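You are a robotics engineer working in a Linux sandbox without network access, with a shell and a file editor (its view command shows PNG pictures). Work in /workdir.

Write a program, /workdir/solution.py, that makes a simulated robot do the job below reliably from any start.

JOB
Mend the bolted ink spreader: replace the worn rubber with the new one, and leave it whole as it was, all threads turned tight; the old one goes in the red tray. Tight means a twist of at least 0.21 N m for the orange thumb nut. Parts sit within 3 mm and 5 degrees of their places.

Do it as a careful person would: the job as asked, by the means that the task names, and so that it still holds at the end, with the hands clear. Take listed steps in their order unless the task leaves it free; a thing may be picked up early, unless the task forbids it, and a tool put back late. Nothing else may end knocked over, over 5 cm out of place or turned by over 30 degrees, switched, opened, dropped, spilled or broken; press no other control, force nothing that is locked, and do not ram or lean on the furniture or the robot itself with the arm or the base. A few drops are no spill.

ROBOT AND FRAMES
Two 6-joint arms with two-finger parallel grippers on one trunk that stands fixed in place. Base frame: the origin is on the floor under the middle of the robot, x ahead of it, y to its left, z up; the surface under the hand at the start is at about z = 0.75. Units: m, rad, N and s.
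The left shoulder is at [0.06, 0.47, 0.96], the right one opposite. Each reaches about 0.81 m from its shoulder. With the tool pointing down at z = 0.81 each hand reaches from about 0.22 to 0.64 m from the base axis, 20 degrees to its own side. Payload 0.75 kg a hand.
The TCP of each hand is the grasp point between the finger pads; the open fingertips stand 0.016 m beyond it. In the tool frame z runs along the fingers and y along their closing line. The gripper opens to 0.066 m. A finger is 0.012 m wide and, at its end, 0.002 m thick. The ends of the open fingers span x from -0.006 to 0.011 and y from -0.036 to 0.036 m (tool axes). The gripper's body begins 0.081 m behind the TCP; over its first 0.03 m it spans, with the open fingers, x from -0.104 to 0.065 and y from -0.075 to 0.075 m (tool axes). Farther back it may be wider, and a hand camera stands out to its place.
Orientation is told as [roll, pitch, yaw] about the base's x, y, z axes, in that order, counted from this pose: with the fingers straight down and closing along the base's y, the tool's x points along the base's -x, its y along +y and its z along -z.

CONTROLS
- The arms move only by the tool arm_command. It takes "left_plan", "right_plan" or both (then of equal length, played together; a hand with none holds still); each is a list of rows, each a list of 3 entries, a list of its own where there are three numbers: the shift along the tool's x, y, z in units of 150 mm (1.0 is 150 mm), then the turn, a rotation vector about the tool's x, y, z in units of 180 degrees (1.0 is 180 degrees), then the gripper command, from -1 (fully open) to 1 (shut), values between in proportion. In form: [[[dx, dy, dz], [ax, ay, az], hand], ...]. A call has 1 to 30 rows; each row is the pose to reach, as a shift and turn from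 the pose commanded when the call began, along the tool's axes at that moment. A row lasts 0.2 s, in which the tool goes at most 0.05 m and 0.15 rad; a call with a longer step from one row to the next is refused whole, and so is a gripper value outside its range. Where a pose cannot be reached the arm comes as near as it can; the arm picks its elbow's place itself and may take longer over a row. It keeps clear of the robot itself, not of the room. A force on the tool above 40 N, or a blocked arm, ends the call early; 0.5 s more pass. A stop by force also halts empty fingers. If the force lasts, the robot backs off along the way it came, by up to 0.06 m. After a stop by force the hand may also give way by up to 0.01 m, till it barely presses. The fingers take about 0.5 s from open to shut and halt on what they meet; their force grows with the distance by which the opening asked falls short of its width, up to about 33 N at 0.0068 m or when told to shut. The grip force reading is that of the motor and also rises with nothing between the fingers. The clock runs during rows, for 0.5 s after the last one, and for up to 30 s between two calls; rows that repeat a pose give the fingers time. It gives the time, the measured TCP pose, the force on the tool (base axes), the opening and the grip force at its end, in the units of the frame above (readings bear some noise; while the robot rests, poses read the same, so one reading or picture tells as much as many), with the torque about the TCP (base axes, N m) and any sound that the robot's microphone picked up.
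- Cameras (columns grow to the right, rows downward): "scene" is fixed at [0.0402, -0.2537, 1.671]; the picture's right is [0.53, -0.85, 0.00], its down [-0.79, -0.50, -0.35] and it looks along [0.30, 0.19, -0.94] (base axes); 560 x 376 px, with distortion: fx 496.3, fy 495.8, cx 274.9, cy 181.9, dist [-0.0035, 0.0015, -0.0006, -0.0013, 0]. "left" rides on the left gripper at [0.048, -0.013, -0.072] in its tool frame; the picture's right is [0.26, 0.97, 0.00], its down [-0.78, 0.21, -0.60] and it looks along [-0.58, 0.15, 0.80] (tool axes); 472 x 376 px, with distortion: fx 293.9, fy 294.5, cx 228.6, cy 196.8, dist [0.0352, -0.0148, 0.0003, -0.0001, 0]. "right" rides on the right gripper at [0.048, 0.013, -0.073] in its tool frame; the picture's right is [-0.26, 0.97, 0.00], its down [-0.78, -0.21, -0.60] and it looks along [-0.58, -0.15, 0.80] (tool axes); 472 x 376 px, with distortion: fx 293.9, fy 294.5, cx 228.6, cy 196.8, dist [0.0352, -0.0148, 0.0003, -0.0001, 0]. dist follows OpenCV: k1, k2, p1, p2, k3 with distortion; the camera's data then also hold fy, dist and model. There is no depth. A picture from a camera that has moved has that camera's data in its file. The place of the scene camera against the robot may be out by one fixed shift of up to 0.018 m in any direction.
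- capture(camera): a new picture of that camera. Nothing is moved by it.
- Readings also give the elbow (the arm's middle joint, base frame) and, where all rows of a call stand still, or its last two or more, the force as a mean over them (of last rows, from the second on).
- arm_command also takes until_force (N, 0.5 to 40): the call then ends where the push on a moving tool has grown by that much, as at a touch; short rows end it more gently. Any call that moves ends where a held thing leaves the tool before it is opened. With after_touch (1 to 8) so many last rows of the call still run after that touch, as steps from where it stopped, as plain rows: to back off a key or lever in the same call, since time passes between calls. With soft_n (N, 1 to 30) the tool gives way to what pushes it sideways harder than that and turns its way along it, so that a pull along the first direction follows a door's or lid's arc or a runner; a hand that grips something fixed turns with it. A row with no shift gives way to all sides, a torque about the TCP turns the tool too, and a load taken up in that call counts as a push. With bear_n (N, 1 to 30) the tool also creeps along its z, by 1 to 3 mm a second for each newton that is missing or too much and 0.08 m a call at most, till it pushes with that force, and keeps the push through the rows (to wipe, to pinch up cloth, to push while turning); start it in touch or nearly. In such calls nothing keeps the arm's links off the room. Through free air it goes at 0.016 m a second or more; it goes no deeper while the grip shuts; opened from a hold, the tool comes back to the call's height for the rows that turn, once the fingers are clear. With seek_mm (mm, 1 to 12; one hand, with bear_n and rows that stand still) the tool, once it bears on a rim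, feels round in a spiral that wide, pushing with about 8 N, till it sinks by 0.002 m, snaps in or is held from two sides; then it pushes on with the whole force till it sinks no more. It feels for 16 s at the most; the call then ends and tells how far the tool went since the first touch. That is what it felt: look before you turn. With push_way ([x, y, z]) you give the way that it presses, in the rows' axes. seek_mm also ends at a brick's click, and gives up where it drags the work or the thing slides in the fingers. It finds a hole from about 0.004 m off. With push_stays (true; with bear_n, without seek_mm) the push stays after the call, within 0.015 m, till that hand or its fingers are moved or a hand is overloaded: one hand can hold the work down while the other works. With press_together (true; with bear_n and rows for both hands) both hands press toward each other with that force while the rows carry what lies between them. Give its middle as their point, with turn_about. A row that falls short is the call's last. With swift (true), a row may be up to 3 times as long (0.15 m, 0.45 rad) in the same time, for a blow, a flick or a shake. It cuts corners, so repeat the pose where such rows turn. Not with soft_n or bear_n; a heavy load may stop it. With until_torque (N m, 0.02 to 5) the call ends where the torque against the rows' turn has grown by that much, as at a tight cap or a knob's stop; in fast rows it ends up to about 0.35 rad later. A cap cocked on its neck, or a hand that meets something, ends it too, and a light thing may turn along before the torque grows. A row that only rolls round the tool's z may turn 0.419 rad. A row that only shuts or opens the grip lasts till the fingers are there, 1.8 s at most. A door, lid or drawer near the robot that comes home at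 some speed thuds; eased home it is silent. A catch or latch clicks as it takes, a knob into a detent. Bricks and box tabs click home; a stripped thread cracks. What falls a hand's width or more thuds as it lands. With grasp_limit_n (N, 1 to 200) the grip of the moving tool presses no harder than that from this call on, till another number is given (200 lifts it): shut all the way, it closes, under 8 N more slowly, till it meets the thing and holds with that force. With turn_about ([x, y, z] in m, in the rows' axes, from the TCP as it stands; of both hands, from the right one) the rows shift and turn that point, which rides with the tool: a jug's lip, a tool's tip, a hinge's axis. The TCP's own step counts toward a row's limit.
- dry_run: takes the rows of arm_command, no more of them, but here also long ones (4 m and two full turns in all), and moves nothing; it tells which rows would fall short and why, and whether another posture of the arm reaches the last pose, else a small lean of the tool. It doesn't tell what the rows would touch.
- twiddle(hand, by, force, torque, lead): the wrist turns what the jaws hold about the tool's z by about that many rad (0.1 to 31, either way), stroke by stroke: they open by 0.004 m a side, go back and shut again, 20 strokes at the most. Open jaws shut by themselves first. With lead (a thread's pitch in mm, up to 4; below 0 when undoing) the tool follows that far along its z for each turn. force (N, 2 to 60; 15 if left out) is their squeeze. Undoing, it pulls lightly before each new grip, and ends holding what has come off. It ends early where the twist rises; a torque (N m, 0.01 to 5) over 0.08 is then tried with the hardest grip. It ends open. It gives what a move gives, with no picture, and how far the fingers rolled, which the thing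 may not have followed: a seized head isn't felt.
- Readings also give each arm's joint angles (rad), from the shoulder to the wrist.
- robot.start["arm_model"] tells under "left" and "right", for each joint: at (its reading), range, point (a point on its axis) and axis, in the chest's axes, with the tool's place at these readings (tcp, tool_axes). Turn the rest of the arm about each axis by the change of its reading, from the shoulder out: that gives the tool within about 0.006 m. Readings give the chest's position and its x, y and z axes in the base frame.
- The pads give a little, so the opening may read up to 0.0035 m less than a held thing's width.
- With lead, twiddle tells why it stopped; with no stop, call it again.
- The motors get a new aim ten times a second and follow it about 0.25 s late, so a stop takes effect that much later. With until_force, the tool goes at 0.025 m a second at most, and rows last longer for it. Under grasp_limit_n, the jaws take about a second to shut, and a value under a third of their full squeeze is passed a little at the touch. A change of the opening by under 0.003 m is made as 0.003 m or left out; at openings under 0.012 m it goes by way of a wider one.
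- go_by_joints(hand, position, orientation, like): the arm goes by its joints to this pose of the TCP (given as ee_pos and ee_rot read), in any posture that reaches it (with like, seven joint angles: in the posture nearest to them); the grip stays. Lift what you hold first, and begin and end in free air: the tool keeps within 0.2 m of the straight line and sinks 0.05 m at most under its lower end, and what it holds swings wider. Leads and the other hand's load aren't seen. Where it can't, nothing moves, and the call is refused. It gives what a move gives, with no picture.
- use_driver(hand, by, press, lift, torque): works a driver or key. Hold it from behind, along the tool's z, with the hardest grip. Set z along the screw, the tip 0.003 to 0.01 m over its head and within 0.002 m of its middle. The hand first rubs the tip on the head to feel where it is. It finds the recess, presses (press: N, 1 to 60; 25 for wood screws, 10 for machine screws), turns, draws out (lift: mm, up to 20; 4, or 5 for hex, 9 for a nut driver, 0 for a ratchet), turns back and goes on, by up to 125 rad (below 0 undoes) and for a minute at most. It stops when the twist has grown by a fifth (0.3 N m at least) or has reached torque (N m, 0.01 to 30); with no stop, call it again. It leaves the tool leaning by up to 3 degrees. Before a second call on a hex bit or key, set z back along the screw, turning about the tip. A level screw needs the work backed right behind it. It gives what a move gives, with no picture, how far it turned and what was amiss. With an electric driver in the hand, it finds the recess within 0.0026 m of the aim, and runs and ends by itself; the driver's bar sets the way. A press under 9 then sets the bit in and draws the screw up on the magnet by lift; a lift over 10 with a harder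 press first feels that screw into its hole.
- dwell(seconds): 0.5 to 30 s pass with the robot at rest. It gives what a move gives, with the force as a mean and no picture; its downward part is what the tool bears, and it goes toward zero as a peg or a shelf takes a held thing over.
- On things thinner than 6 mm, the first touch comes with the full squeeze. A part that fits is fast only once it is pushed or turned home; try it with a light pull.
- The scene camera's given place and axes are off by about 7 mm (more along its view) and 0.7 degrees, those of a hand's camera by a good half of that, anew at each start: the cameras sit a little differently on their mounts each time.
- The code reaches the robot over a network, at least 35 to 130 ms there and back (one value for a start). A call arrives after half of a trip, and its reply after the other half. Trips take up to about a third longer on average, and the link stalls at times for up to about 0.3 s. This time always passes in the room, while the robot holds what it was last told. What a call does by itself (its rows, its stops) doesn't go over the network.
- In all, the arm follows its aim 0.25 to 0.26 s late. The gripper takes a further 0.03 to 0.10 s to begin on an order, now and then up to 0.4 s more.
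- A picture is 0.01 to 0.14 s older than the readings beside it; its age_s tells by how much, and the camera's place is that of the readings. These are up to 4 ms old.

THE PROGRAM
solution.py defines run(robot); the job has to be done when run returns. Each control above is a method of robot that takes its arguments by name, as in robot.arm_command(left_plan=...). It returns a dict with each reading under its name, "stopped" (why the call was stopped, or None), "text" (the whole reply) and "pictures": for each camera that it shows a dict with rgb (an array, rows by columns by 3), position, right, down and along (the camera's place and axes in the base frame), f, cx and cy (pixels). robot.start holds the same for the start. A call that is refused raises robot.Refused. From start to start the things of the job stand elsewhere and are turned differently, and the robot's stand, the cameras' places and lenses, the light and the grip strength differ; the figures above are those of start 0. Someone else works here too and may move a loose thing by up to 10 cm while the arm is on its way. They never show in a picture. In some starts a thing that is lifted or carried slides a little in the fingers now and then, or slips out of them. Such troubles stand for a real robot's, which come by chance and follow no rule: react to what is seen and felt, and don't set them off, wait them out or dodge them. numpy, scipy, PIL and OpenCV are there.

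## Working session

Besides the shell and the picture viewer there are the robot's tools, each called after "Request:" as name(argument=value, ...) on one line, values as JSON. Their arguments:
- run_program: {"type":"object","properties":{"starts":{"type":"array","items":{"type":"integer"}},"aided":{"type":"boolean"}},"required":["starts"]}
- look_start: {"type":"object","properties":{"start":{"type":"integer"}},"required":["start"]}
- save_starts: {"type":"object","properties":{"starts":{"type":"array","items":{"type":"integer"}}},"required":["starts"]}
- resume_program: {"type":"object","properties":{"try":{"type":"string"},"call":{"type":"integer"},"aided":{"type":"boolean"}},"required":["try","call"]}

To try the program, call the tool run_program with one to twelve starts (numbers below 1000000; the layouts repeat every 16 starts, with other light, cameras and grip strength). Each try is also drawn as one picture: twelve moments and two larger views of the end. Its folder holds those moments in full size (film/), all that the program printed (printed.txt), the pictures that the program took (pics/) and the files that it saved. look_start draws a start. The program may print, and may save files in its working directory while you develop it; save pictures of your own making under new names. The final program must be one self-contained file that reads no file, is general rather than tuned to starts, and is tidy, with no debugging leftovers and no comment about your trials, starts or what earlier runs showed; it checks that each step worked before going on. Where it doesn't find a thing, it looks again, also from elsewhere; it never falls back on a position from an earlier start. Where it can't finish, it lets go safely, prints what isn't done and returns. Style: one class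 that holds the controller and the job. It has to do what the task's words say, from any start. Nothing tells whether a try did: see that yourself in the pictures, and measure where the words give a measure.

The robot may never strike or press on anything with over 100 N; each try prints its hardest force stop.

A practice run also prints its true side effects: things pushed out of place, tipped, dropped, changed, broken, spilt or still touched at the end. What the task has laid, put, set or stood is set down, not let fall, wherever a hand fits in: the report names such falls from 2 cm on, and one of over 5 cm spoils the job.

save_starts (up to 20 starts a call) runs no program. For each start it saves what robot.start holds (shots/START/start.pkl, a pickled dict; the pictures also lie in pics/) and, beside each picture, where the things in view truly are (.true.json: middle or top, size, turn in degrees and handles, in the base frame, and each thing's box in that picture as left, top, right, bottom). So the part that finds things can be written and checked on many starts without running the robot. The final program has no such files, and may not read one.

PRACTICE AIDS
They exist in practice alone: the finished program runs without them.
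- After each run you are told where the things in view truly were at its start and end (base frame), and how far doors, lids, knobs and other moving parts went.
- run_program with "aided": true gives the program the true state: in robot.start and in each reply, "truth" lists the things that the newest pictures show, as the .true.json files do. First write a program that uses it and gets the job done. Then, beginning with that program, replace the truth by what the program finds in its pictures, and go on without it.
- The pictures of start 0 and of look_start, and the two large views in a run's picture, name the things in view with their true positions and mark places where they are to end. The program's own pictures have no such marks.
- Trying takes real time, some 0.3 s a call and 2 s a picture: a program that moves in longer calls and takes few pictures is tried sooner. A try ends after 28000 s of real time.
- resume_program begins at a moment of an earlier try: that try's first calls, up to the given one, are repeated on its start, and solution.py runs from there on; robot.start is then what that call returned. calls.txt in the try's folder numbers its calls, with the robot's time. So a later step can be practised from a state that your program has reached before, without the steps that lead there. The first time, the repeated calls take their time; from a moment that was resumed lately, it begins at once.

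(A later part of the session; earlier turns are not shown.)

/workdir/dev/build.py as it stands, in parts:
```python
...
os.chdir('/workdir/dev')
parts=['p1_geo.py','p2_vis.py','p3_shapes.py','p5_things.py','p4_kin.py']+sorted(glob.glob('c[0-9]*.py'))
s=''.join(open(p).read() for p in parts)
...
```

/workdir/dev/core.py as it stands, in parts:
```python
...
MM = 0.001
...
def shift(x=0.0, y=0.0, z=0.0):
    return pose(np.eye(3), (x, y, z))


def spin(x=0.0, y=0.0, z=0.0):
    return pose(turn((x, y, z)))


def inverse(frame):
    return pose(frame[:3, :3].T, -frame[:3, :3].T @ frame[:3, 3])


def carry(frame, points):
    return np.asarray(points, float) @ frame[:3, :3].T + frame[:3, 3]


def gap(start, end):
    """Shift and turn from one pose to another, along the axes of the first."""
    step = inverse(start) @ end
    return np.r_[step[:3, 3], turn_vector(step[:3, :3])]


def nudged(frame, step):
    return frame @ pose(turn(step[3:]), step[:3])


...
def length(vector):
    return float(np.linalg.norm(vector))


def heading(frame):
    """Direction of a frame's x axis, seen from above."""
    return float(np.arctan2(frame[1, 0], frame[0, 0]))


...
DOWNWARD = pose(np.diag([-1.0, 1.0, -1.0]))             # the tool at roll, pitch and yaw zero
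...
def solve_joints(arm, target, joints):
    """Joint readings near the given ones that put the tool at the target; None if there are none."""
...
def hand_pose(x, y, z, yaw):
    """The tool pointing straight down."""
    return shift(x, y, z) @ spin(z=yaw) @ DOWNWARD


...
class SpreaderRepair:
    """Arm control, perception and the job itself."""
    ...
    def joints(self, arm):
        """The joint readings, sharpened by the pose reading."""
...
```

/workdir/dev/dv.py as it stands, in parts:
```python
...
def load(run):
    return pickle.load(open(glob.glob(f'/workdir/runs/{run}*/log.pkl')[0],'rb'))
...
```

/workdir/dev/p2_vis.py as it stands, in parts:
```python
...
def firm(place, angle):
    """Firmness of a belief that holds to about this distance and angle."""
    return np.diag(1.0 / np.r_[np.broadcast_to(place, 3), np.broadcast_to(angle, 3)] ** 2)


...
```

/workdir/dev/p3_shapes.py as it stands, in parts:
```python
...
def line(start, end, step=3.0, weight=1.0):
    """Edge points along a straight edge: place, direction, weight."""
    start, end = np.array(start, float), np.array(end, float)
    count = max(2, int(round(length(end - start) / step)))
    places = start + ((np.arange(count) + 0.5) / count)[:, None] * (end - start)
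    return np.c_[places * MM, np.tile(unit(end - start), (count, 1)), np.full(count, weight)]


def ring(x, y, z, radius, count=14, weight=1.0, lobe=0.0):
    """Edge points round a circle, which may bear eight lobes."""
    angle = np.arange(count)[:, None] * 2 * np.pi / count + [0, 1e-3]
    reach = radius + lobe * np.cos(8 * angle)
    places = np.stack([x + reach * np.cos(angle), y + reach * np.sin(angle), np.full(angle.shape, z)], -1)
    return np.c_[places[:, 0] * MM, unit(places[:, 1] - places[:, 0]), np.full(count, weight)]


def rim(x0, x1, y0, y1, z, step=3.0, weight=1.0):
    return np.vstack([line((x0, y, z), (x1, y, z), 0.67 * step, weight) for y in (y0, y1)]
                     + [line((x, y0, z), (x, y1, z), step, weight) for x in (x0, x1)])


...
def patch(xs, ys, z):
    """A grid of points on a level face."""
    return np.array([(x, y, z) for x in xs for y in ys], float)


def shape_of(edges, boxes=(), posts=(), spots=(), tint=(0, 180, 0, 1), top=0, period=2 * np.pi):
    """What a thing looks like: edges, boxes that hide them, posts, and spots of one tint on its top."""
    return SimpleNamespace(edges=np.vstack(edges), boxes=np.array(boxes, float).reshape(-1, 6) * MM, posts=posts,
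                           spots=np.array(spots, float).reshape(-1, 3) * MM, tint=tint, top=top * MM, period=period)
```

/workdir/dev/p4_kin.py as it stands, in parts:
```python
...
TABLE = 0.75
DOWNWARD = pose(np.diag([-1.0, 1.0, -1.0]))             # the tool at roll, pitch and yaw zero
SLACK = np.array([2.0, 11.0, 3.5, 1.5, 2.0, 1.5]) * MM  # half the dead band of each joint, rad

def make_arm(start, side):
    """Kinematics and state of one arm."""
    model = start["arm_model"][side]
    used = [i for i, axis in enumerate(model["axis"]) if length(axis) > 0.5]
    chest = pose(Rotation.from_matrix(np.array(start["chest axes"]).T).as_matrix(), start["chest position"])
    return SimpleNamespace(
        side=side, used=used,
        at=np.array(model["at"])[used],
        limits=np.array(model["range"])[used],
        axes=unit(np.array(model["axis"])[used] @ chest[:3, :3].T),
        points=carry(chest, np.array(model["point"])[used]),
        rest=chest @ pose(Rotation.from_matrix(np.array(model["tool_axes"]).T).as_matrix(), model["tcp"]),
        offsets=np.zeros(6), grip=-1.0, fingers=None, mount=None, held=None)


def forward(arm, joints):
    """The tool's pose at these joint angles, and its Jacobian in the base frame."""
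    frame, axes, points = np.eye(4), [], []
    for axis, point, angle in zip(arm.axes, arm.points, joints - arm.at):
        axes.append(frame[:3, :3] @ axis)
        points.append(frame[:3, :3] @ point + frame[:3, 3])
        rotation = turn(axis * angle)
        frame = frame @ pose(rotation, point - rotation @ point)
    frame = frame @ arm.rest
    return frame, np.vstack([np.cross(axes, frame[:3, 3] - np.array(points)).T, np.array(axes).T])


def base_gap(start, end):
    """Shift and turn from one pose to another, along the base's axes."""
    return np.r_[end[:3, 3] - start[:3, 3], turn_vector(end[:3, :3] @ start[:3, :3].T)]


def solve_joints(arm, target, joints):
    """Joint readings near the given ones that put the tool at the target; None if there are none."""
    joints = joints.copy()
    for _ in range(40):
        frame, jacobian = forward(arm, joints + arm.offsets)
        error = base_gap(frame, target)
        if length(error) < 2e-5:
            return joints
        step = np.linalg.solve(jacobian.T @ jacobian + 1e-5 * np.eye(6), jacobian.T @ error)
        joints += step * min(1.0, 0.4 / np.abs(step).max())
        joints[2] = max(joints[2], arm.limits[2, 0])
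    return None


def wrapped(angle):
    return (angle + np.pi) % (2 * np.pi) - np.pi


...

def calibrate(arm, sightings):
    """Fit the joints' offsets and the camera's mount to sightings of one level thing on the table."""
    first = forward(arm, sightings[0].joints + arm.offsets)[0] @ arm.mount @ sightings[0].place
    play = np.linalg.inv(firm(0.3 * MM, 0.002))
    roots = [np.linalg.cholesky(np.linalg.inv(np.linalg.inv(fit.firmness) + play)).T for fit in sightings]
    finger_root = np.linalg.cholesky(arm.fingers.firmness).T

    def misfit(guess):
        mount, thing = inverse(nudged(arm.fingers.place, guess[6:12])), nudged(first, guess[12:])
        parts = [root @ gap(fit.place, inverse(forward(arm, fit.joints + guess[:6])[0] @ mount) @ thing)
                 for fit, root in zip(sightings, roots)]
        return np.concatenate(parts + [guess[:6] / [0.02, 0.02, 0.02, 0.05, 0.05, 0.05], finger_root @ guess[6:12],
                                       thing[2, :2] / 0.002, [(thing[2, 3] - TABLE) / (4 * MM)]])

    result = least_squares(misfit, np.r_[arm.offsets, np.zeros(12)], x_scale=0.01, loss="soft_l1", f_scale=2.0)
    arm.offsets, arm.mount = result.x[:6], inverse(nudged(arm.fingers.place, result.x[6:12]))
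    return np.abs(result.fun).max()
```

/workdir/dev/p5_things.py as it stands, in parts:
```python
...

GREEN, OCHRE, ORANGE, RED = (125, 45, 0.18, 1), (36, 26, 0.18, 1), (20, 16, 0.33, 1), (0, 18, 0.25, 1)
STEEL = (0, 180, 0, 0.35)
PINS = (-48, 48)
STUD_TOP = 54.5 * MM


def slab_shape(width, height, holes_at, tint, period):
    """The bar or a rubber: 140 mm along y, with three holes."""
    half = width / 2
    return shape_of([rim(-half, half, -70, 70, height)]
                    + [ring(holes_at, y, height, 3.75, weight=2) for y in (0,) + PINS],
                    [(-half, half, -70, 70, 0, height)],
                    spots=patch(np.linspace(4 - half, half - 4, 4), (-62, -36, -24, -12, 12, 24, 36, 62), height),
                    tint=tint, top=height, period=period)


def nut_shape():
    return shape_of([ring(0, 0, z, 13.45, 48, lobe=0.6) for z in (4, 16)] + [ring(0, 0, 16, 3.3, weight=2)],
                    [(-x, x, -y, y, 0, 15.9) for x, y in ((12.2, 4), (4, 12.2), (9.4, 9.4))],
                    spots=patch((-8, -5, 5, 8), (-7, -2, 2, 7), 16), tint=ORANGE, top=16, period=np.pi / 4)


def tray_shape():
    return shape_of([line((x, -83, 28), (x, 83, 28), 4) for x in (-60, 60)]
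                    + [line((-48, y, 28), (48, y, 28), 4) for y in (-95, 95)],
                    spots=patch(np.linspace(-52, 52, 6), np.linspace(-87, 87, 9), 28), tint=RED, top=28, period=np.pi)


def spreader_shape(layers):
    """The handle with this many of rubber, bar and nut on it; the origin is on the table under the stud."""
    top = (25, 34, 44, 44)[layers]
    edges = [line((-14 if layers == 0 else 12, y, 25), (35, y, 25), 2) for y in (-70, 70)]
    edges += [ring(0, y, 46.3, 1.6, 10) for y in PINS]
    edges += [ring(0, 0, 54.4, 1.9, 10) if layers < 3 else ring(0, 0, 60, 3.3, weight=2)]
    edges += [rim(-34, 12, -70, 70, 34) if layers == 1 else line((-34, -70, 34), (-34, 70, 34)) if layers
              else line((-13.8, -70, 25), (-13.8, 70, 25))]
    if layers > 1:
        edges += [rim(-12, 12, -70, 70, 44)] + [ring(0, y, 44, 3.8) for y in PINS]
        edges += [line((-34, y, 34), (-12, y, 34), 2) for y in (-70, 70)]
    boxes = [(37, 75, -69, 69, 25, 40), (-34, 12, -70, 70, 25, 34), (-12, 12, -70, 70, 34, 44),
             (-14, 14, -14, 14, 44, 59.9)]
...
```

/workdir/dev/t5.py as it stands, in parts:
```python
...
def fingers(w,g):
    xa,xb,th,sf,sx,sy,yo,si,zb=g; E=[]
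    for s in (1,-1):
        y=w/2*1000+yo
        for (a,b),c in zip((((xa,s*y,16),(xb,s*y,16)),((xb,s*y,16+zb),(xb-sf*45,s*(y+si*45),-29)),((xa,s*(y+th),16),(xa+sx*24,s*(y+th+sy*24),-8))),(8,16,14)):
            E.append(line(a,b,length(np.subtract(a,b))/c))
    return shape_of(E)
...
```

```bash
cd /workdir/dev; cat > t16.py <<'E'
from dv import *
class R: pass
r=R(); r.start=pickle.load(open('../shots/0/start.pkl','rb')); x=SpreaderRepair(r)
for h in ('left','right'):
    a=x.arms[h]; print(h,'\nlimits',a.limits.tolist(),'\nat',a.at,'\naxes',a.axes.round(2).tolist(),'\npoints',a.points.round(3).tolist(),'\n',a.rest.round(3))
a=x.arms['left']; q0=x.joints(a)
for d in (.12,.16,.2,.24,.3,.4,.5,.55,.58,.6,.62):
    o=[]
    for z in (.77,.83,.9,1.0):
        q=solve_joints(a,hand_pose(.06+d*.8,.47-d*.6,z,0),q0); o.append(None if q is None else q[[1,2,4]])
    print(d,*o)
for lean in (0,.1,.2,.3,.4,.5):
  o=[]
  for z in (.78,.84,.9):
    for d in np.arange(.55,.8,.002):
        q=solve_joints(a,shift(.06+d,.47,z)@spin(y=-lean)@DOWNWARD,q0)
        if q is None: break
    o.append(round(d,3))
  print(lean,o)
E
python3 t16.py; cat ../runs/009*/dev.txt | tail -12 | cut -c1-220; cat ../runs/010*/printed.txt
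```

```text
left 
limits [[-3.05433, 3.05433], [-1.81514, 1.22173], [0.03491, 3.10669], [-3.05433, 3.05433], [-1.8326, 2.19911], [-3.05433, 3.05433]] 
at [0.98 0.63 0.91 0.   1.62 0.97] 
axes [[0.0, 0.0, -1.0], [0.83, 0.56, 0.0], [0.83, 0.56, 0.0], [-0.56, 0.83, -0.03], [0.83, 0.56, -0.0], [0.01, -0.02, 1.0]] 
points [[0.06, 0.47, 0.912], [0.06, 0.47, 0.96], [0.185, 0.283, 1.167], [0.296, 0.117, 1.173], [0.352, 0.034, 1.176], [0.351, 0.036, 1.071]] 
 [[-1.    0.01 -0.01  0.35]
 [ 0.01  1.    0.02  0.04]
 [ 0.01  0.02 -1.    0.98]
 [ 0.    0.    0.    1.  ]]
right 
limits [[-3.05433, 3.05433], [-1.81514, 1.22173], [0.03491, 3.10669], [-3.05433, 3.05433], [-1.8326, 2.19911], [-3.05433, 3.05433]] 
at [0.51 0.14 1.57 0.   1.45 0.51] 
axes [[0.0, 0.0, 1.0], [-0.49, 0.87, 0.0], [-0.49, 0.87, 0.0], [0.86, 0.49, -0.14], [-0.49, 0.87, 0.0], [-0.02, -0.01, -1.0]] 
points [[0.06, -0.47, 0.912], [0.06, -0.47, 0.96], [0.149, -0.42, 1.248], [0.321, -0.323, 1.22], [0.408, -0.274, 1.206], [0.406, -0.275, 1.101]] 
 [[-1.   -0.   -0.01  0.41]
 [-0.    1.   -0.01 -0.28]
 [ 0.01 -0.01 -1.    1.01]
 [ 0.    0.    0.    1.  ]]
0.12 [-0.03  2.94  0.24] [-0.45  2.88  0.72] [-0.72  2.72  1.14] [-0.82  2.42  1.55]
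0.16 [0.04 2.8  0.3 ] [-0.28  2.75  0.67] [-0.53  2.62  1.05] [-0.66  2.35  1.46]
0.2 [0.12 2.66 0.36] [-0.15  2.62  0.67] [-0.37  2.51  1.  ] [-0.51  2.25  1.4 ]
0.24 [0.19 2.52 0.43] [-0.03  2.49  0.69] [-0.23  2.38  0.99] [-0.37  2.15  1.37]
0.3 [0.31 2.3  0.54] [0.12 2.27 0.75] [-0.04  2.18  1.  ] [-0.17  1.96  1.35]
0.4 [0.51 1.89 0.74] [0.38 1.87 0.9 ] [0.25 1.79 1.1 ] [0.15 1.58 1.41]
0.5 [0.76 1.4  0.98] [0.66 1.37 1.12] [0.57 1.28 1.3 ] [0.52 1.02 1.6 ]
0.55 [0.93 1.06 1.15] [0.84 1.03 1.28] [0.77 0.91 1.46] [0.83 0.47 1.84]
0.58 [1.07 0.78 1.29] [0.99 0.73 1.42] [0.97 0.54 1.63] None
0.6 [1.22 0.47 1.45] [1.18 0.35 1.61] None None
0.62 None None None None
0 [np.float64(0.606), np.float64(0.602), np.float64(0.59)]
0.1 [np.float64(0.626), np.float64(0.622), np.float64(0.61)]
0.2 [np.float64(0.646), np.float64(0.642), np.float64(0.63)]
0.3 [np.float64(0.666), np.float64(0.662), np.float64(0.652)]
0.4 [np.float64(0.684), np.float64(0.682), np.float64(0.672)]
0.5 [np.float64(0.702), np.float64(0.7), np.float64(0.692)]
[54 101s] shut [ 0.72  0.89 -0.47  1.82 -2.58 -3.66] q6 2.75 F [ 1.7 -0.2  0. ] M [-0.01 -0.05  0.06] w 25.4 13.2
[55 104s] rolled 6.12 [   0.51    0.42    0.12    0.89    0.05 -786.57] q6 -2.75 F [1.9 1.3 0.5] M [-0.11  0.04  0.03] w 25.4 12.8
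[56 104s]    truth [('orange t', [0.405, -0.11, 0.808], -46.0, 0), ('spreader', [0.436, -0.11, 0.783], -90.0, 0)]
[58 109s] back [ 0.67  0.8  -1.17  1.75 -2.62 -0.  ] q6 2.74 F [1.2 0.4 0.3] M [ 0.04 -0.04 -0.05] w 38.4 0.0
[59 110s] settled [-0.51 -0.11 -0.99 -1.84  2.83 -6.45] q6 2.75 F [-1.3  0.3 -0.2] M [ 0.07 -0.12  0.02] w 38.4 0.1
[60 112s] shut [-0.46 -0.32 -0.82 -3.79  3.25 -8.66] q6 2.75 F [-1.2 -0.8 -0.4] M [ 0.14 -0.05 -0.02] w 25.4 12.2
[61 115s] rolled 6.99 [  -0.67    0.34   -0.82   -2.92    1.07 -792.97] q6 -2.75 F [-1.2 -1.  -0.3] M [ 0.03 -0.01  0.  ] w 25.4 12.4
[61 115s] MARK t7
[62 117s] pull [-1.02 -1.39  2.21 -5.8   5.55  2.67] q6 -2.75 F [-0.9 -0.3 -1.6] M [ 0.1  -0.11 -0.03] w 25.4 12.2
[63 117s]    truth [('orange t', [0.404, -0.111, 0.81], -90.0, 1), ('spreader', [0.435, -0.11, 0.783], -90.0, 0)]
[65 118s]    truth [('orange t', [0.404, -0.109, 0.827], -90.0, 0), ('spreader', [0.435, -0.11, 0.783], -90.0, 0)]
[65 118s] MARK off
```

```bash
cd /workdir/dev
python3 - <<'E'
s=open('p3_shapes.py').read()
a=s.index('def shape_of'); 
s=s[:a]+'''def shape_of(edges, boxes=(), posts=(), spots=(), marks=(), tint=None, top=0, period=2 * np.pi):
    """A thing's looks: edges, boxes that hide them, posts, spots of one tint, and marks to keep in view."""
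    return SimpleNamespace(edges=np.vstack(edges), boxes=np.array(boxes, float).reshape(-1, 6) * MM, posts=posts,
                           spots=np.array(spots, float).reshape(-1, 3) * MM, marks=np.array(marks, float) * MM,
                           tint=tint or (0, 180, 0, 1), top=top * MM, period=period)
'''
open('p3_shapes.py','w').write(s)
s=open('p5_things.py').read()
a=s.index('GREEN, OCHRE')
s=s[:a]+'''GREEN, OCHRE, ORANGE, RED = (125, 45, 0.18, 1), (36, 26, 0.18, 1), (20, 16, 0.33, 1), (0, 18, 0.25, 1)
STEEL = (0, 180, 0, 0.35)
PINS = (-48, 48)
PIN_TOP, STUD_TOP = 46 * MM, 54.5 * MM


def slab_shape(width, height, holes_at, tint, period):
    """The bar or a rubber: 140 mm along y, with three holes."""
    half = width / 2
    return shape_of([rim(-half, half, -70, 70, height)]
                    + [ring(holes_at, y, height, 3.75, weight=2) for y in (0,) + PINS],
                    [(-half, half, -70, 70, 0, height)],
                    spots=patch(np.linspace(4 - half, half - 4, 4), (-62, -36, -24, -12, 12, 24, 36, 62), height),
                    marks=patch((-half, 0, half), (-70, -35, 0, 35, 70), height),
                    tint=tint, top=height, period=period)


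def nut_shape():
    return shape_of([ring(0, 0, z, 13.45, 48, lobe=0.6) for z in (4, 16)] + [ring(0, 0, 16, 3.3, weight=2)],
                    [(-x, x, -y, y, 0, 15.9) for x, y in ((12.2, 4), (4, 12.2), (9.4, 9.4))],
                    spots=patch((-8, -5, 5, 8), (-7, -2, 2, 7), 16), marks=patch((-20, 0, 20), (-20, 0, 20), 16),
                    tint=ORANGE, top=16, period=np.pi / 4)


def tray_shape():
    return shape_of([line((-83, y, 28), (83, y, 28), 4) for y in (-60, 60)]
                    + [line((x, -48, 28), (x, 48, 28), 4) for x in (-95, 95)],
                    spots=patch(np.linspace(-87, 87, 9), np.linspace(-52, 52, 6), 28),
                    marks=np.vstack([patch((-80, -40, 0, 40, 80), (-60, 60), 28), patch((-95, 95), (-45, 0, 45), 28)]),
                    tint=RED, top=28, period=np.pi)


def spreader_shape(layers):
    """The handle with this many of rubber, bar and nut on it; the origin is on the table under the stud."""
    top = (25, 34, 44, 44)[layers]
    edges = [line((-14 if layers == 0 else 12, y, 25), (35, y, 25), 2) for y in (-70, 70)]
    edges += [ring(0, y, 46.3, 1.6, 10) for y in PINS]
    edges += [ring(0, 0, 54.4, 1.9, 10) if layers < 3 else ring(0, 0, 60, 3.3, weight=2)]
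    edges += [rim(-34, 12, -70, 70, 34) if layers == 1 else line((-34, -70, 34), (-34, 70, 34)) if layers
              else line((-13.8, -70, 25), (-13.8, 70, 25))]
    if layers > 1:
        edges += [rim(-12, 12, -70, 70, 44)] + [ring(0, y, 44, 3.8) for y in PINS]
        edges += [line((-34, y, 34), (-12, y, 34), 2) for y in (-70, 70)]
    boxes = [(37, 75, -69, 69, 25, 40), (-34, 12, -70, 70, 25, 34), (-12, 12, -70, 70, 34, 44),
             (-14, 14, -14, 14, 44, 59.9)]
    posts = [(0, y, 2.95, top + 1, 43) for y in PINS if layers < 2] + [(0, 0, 2.95, top + 1, 52)] * (layers < 3)
    marks = [patch((-4, 4), (-4, 4), 54), patch((-4, 4), (-4, 4), top), patch((-4, 4), PINS, 46),
             patch((-4, 4), PINS, top), patch((-12, 12, 30), (-70, 70), top)]
    return shape_of(edges, boxes[:layers + 1], posts, patch((44, 52, 60, 68), np.linspace(-60, 60, 8), 41),
                    np.vstack(marks), OCHRE, top)


def make_thing(name, shape, size=(0, 0, 0), tips=1.5, opening=66, sway=(3, 8, 8, 250, 60, 50)):
    """A thing of the job: its size, the fingertips' height and opening at it, and how far it may sway in them."""
    half = np.array(size) / 2
    return SimpleNamespace(name=name, shape=shape, frame=None, sure=False, width=size[0] * MM, tips=tips * MM,
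                           opening=opening * MM, sway=np.array(sway) * MM, failed=[],
                           corners=np.vstack([patch(half[0] * np.array([-1, 1]), half[1] * np.array([-1, 1]), z)
                                              for z in (0, size[2])]) * MM)
'''
open('p5_things.py','w').write(s)

s=open('p4_kin.py').read()
s=s.replace('''SLACK = np.array''','''BENCH = shift(0.36, 0, TABLE)                           # the middle of the bench in front of the robot
SLACK = np.array''')
s=s.replace('''        offsets=np.zeros(6), grip=-1.0, fingers=None, mount=None, held=None)''','''        handed=np.sign(np.dot(model["axis"][used[-1]], model["tool_axes"][2])),
        base=inverse(BENCH), offsets=np.zeros(6), grip=-1.0, fingers=None, mount=None, view=None,
        held=None, hold=None)''')
s=s.replace('''def forward(arm, joints):
    """The tool's pose at these joint angles, and its Jacobian in the base frame."""
    frame, axes, points = np.eye(4), [], []
''','''def forward(arm, joints, base=np.eye(4)):
    """The tool's pose at these joint angles, and its Jacobian."""
    frame, axes, points = base, [], []
''')
s=s.replace('''def base_gap(start, end):
    """Shift and turn from one pose to another, along the base's axes."""''','''def true_forward(arm, joints):
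    """As forward, in the spreader's frame and with the offsets of the joints' readings allowed for."""
    return forward(arm, joints + arm.offsets, arm.base)


def base_gap(start, end):
    """Shift and turn from one pose to another, along the room's axes."""''')
s=s.replace("frame, jacobian = forward(arm, joints + arm.offsets)\n        error","frame, jacobian = true_forward(arm, joints)\n        error")
a=s.index('def calibrate')
s=s[:a]+'''def levelled(frame, height=0.0):
    return shift(*frame[:2, 3], height) @ spin(z=heading(frame))


def shoulder_span(arm, point):
    """How far a point lies from the arm's shoulder."""
    return length(point - carry(arm.base, arm.points[1]))


def within_reach(arm, target):
    """Whether a pose of the tool is reached with some room to spare in every joint."""
    if shoulder_span(arm, carry(target, (0, 0, -0.2))) > 0.61:
        return False
    joints = solve_joints(arm, target, np.array([0.6, 0.4, 1.6, 0.0, 1.2, 0.0]))
    if joints is None:
        return False
    joints[5] = wrapped(joints[5])
    spare = np.minimum(joints - arm.limits[:, 0], arm.limits[:, 1] - joints)
    return bool(np.all(spare > [0.1, 0.06, 0.45, 0.1, 0.1, 0.15]))


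def leaflet_overlap(target):
    """How far the hand would reach into the room kept for the leaflet that leans behind the jig."""
    body = [(-104, 0, -81), (65, 0, -81), (0, 75, -81), (0, -75, -81), (-70, 55, -81), (-70, -55, -81),
            (50, 55, -81), (50, -55, -81), (0, 40, 16), (0, -40, 16)]
    x, y, z = carry(target, np.array(body) * MM).T
    return max(0.0, np.minimum(x - 0.095 - 0.36 * z, 0.24 - np.abs(y + 0.03)).max())


def calibrate(arm, sightings):
    """Fit joint offsets, camera mount and base to sightings of the spreader; returns the worst misfit."""
    first = true_forward(arm, sightings[0].joints)[0] @ arm.mount @ sightings[0].place
    play = np.linalg.inv(firm(0.3 * MM, 0.002))
    roots = [np.linalg.cholesky(np.linalg.inv(np.linalg.inv(fit.firmness) + play)).T for fit in sightings]
    finger_root = np.linalg.cholesky(arm.fingers.firmness).T
    table = arm.base[2, 3] + TABLE

    def misfit(guess):
        mount, thing = inverse(nudged(arm.fingers.place, guess[6:12])), nudged(first, guess[12:])
        parts = [root @ gap(fit.place, inverse(forward(arm, fit.joints + guess[:6], arm.base)[0] @ mount) @ thing)
                 for fit, root in zip(sightings, roots)]
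        return np.concatenate(parts + [guess[:6] / [0.02, 0.02, 0.02, 0.05, 0.05, 0.05], finger_root @ guess[6:12],
                                       thing[2, :2] / 0.002, [(thing[2, 3] - table) / (4 * MM)]])

    result = least_squares(misfit, np.r_[arm.offsets, np.zeros(12)], x_scale=0.01, loss="soft_l1", f_scale=2.0)
    thing = nudged(first, result.x[12:])
    arm.offsets, arm.mount = result.x[:6], inverse(nudged(arm.fingers.place, result.x[6:12]))
    arm.base = inverse(levelled(thing, thing[2, 3])) @ arm.base
    return np.abs(result.fun).max()
'''
open('p4_kin.py','w').write(s)
E
python3 - <<'E'
import pickle
s=pickle.load(open('/workdir/shots/0/start.pkl','rb')); m=s['arm_model']['left']; print(m['tool_axes'],m['axis'])
E
cat ../runs/010*/calls.txt | tail -3
```

```text
[[-0.9999, 0.0048, 0.0109], [0.005, 0.9999, 0.0155], [-0.0108, 0.0156, -0.9998]] [[0.0, 0.0, -1.0], [0.8307, 0.5567, 0.0], [0.0, 0.0, 0.0], [0.8307, 0.5567, 0.0], [-0.5564, 0.8304, -0.0282], [0.8308, 0.5566, -0.001], [0.0116, -0.0156, 0.9998]]
138 208.5 s arm_command
139 212.7 s arm_command
140 212.7 s capture
```

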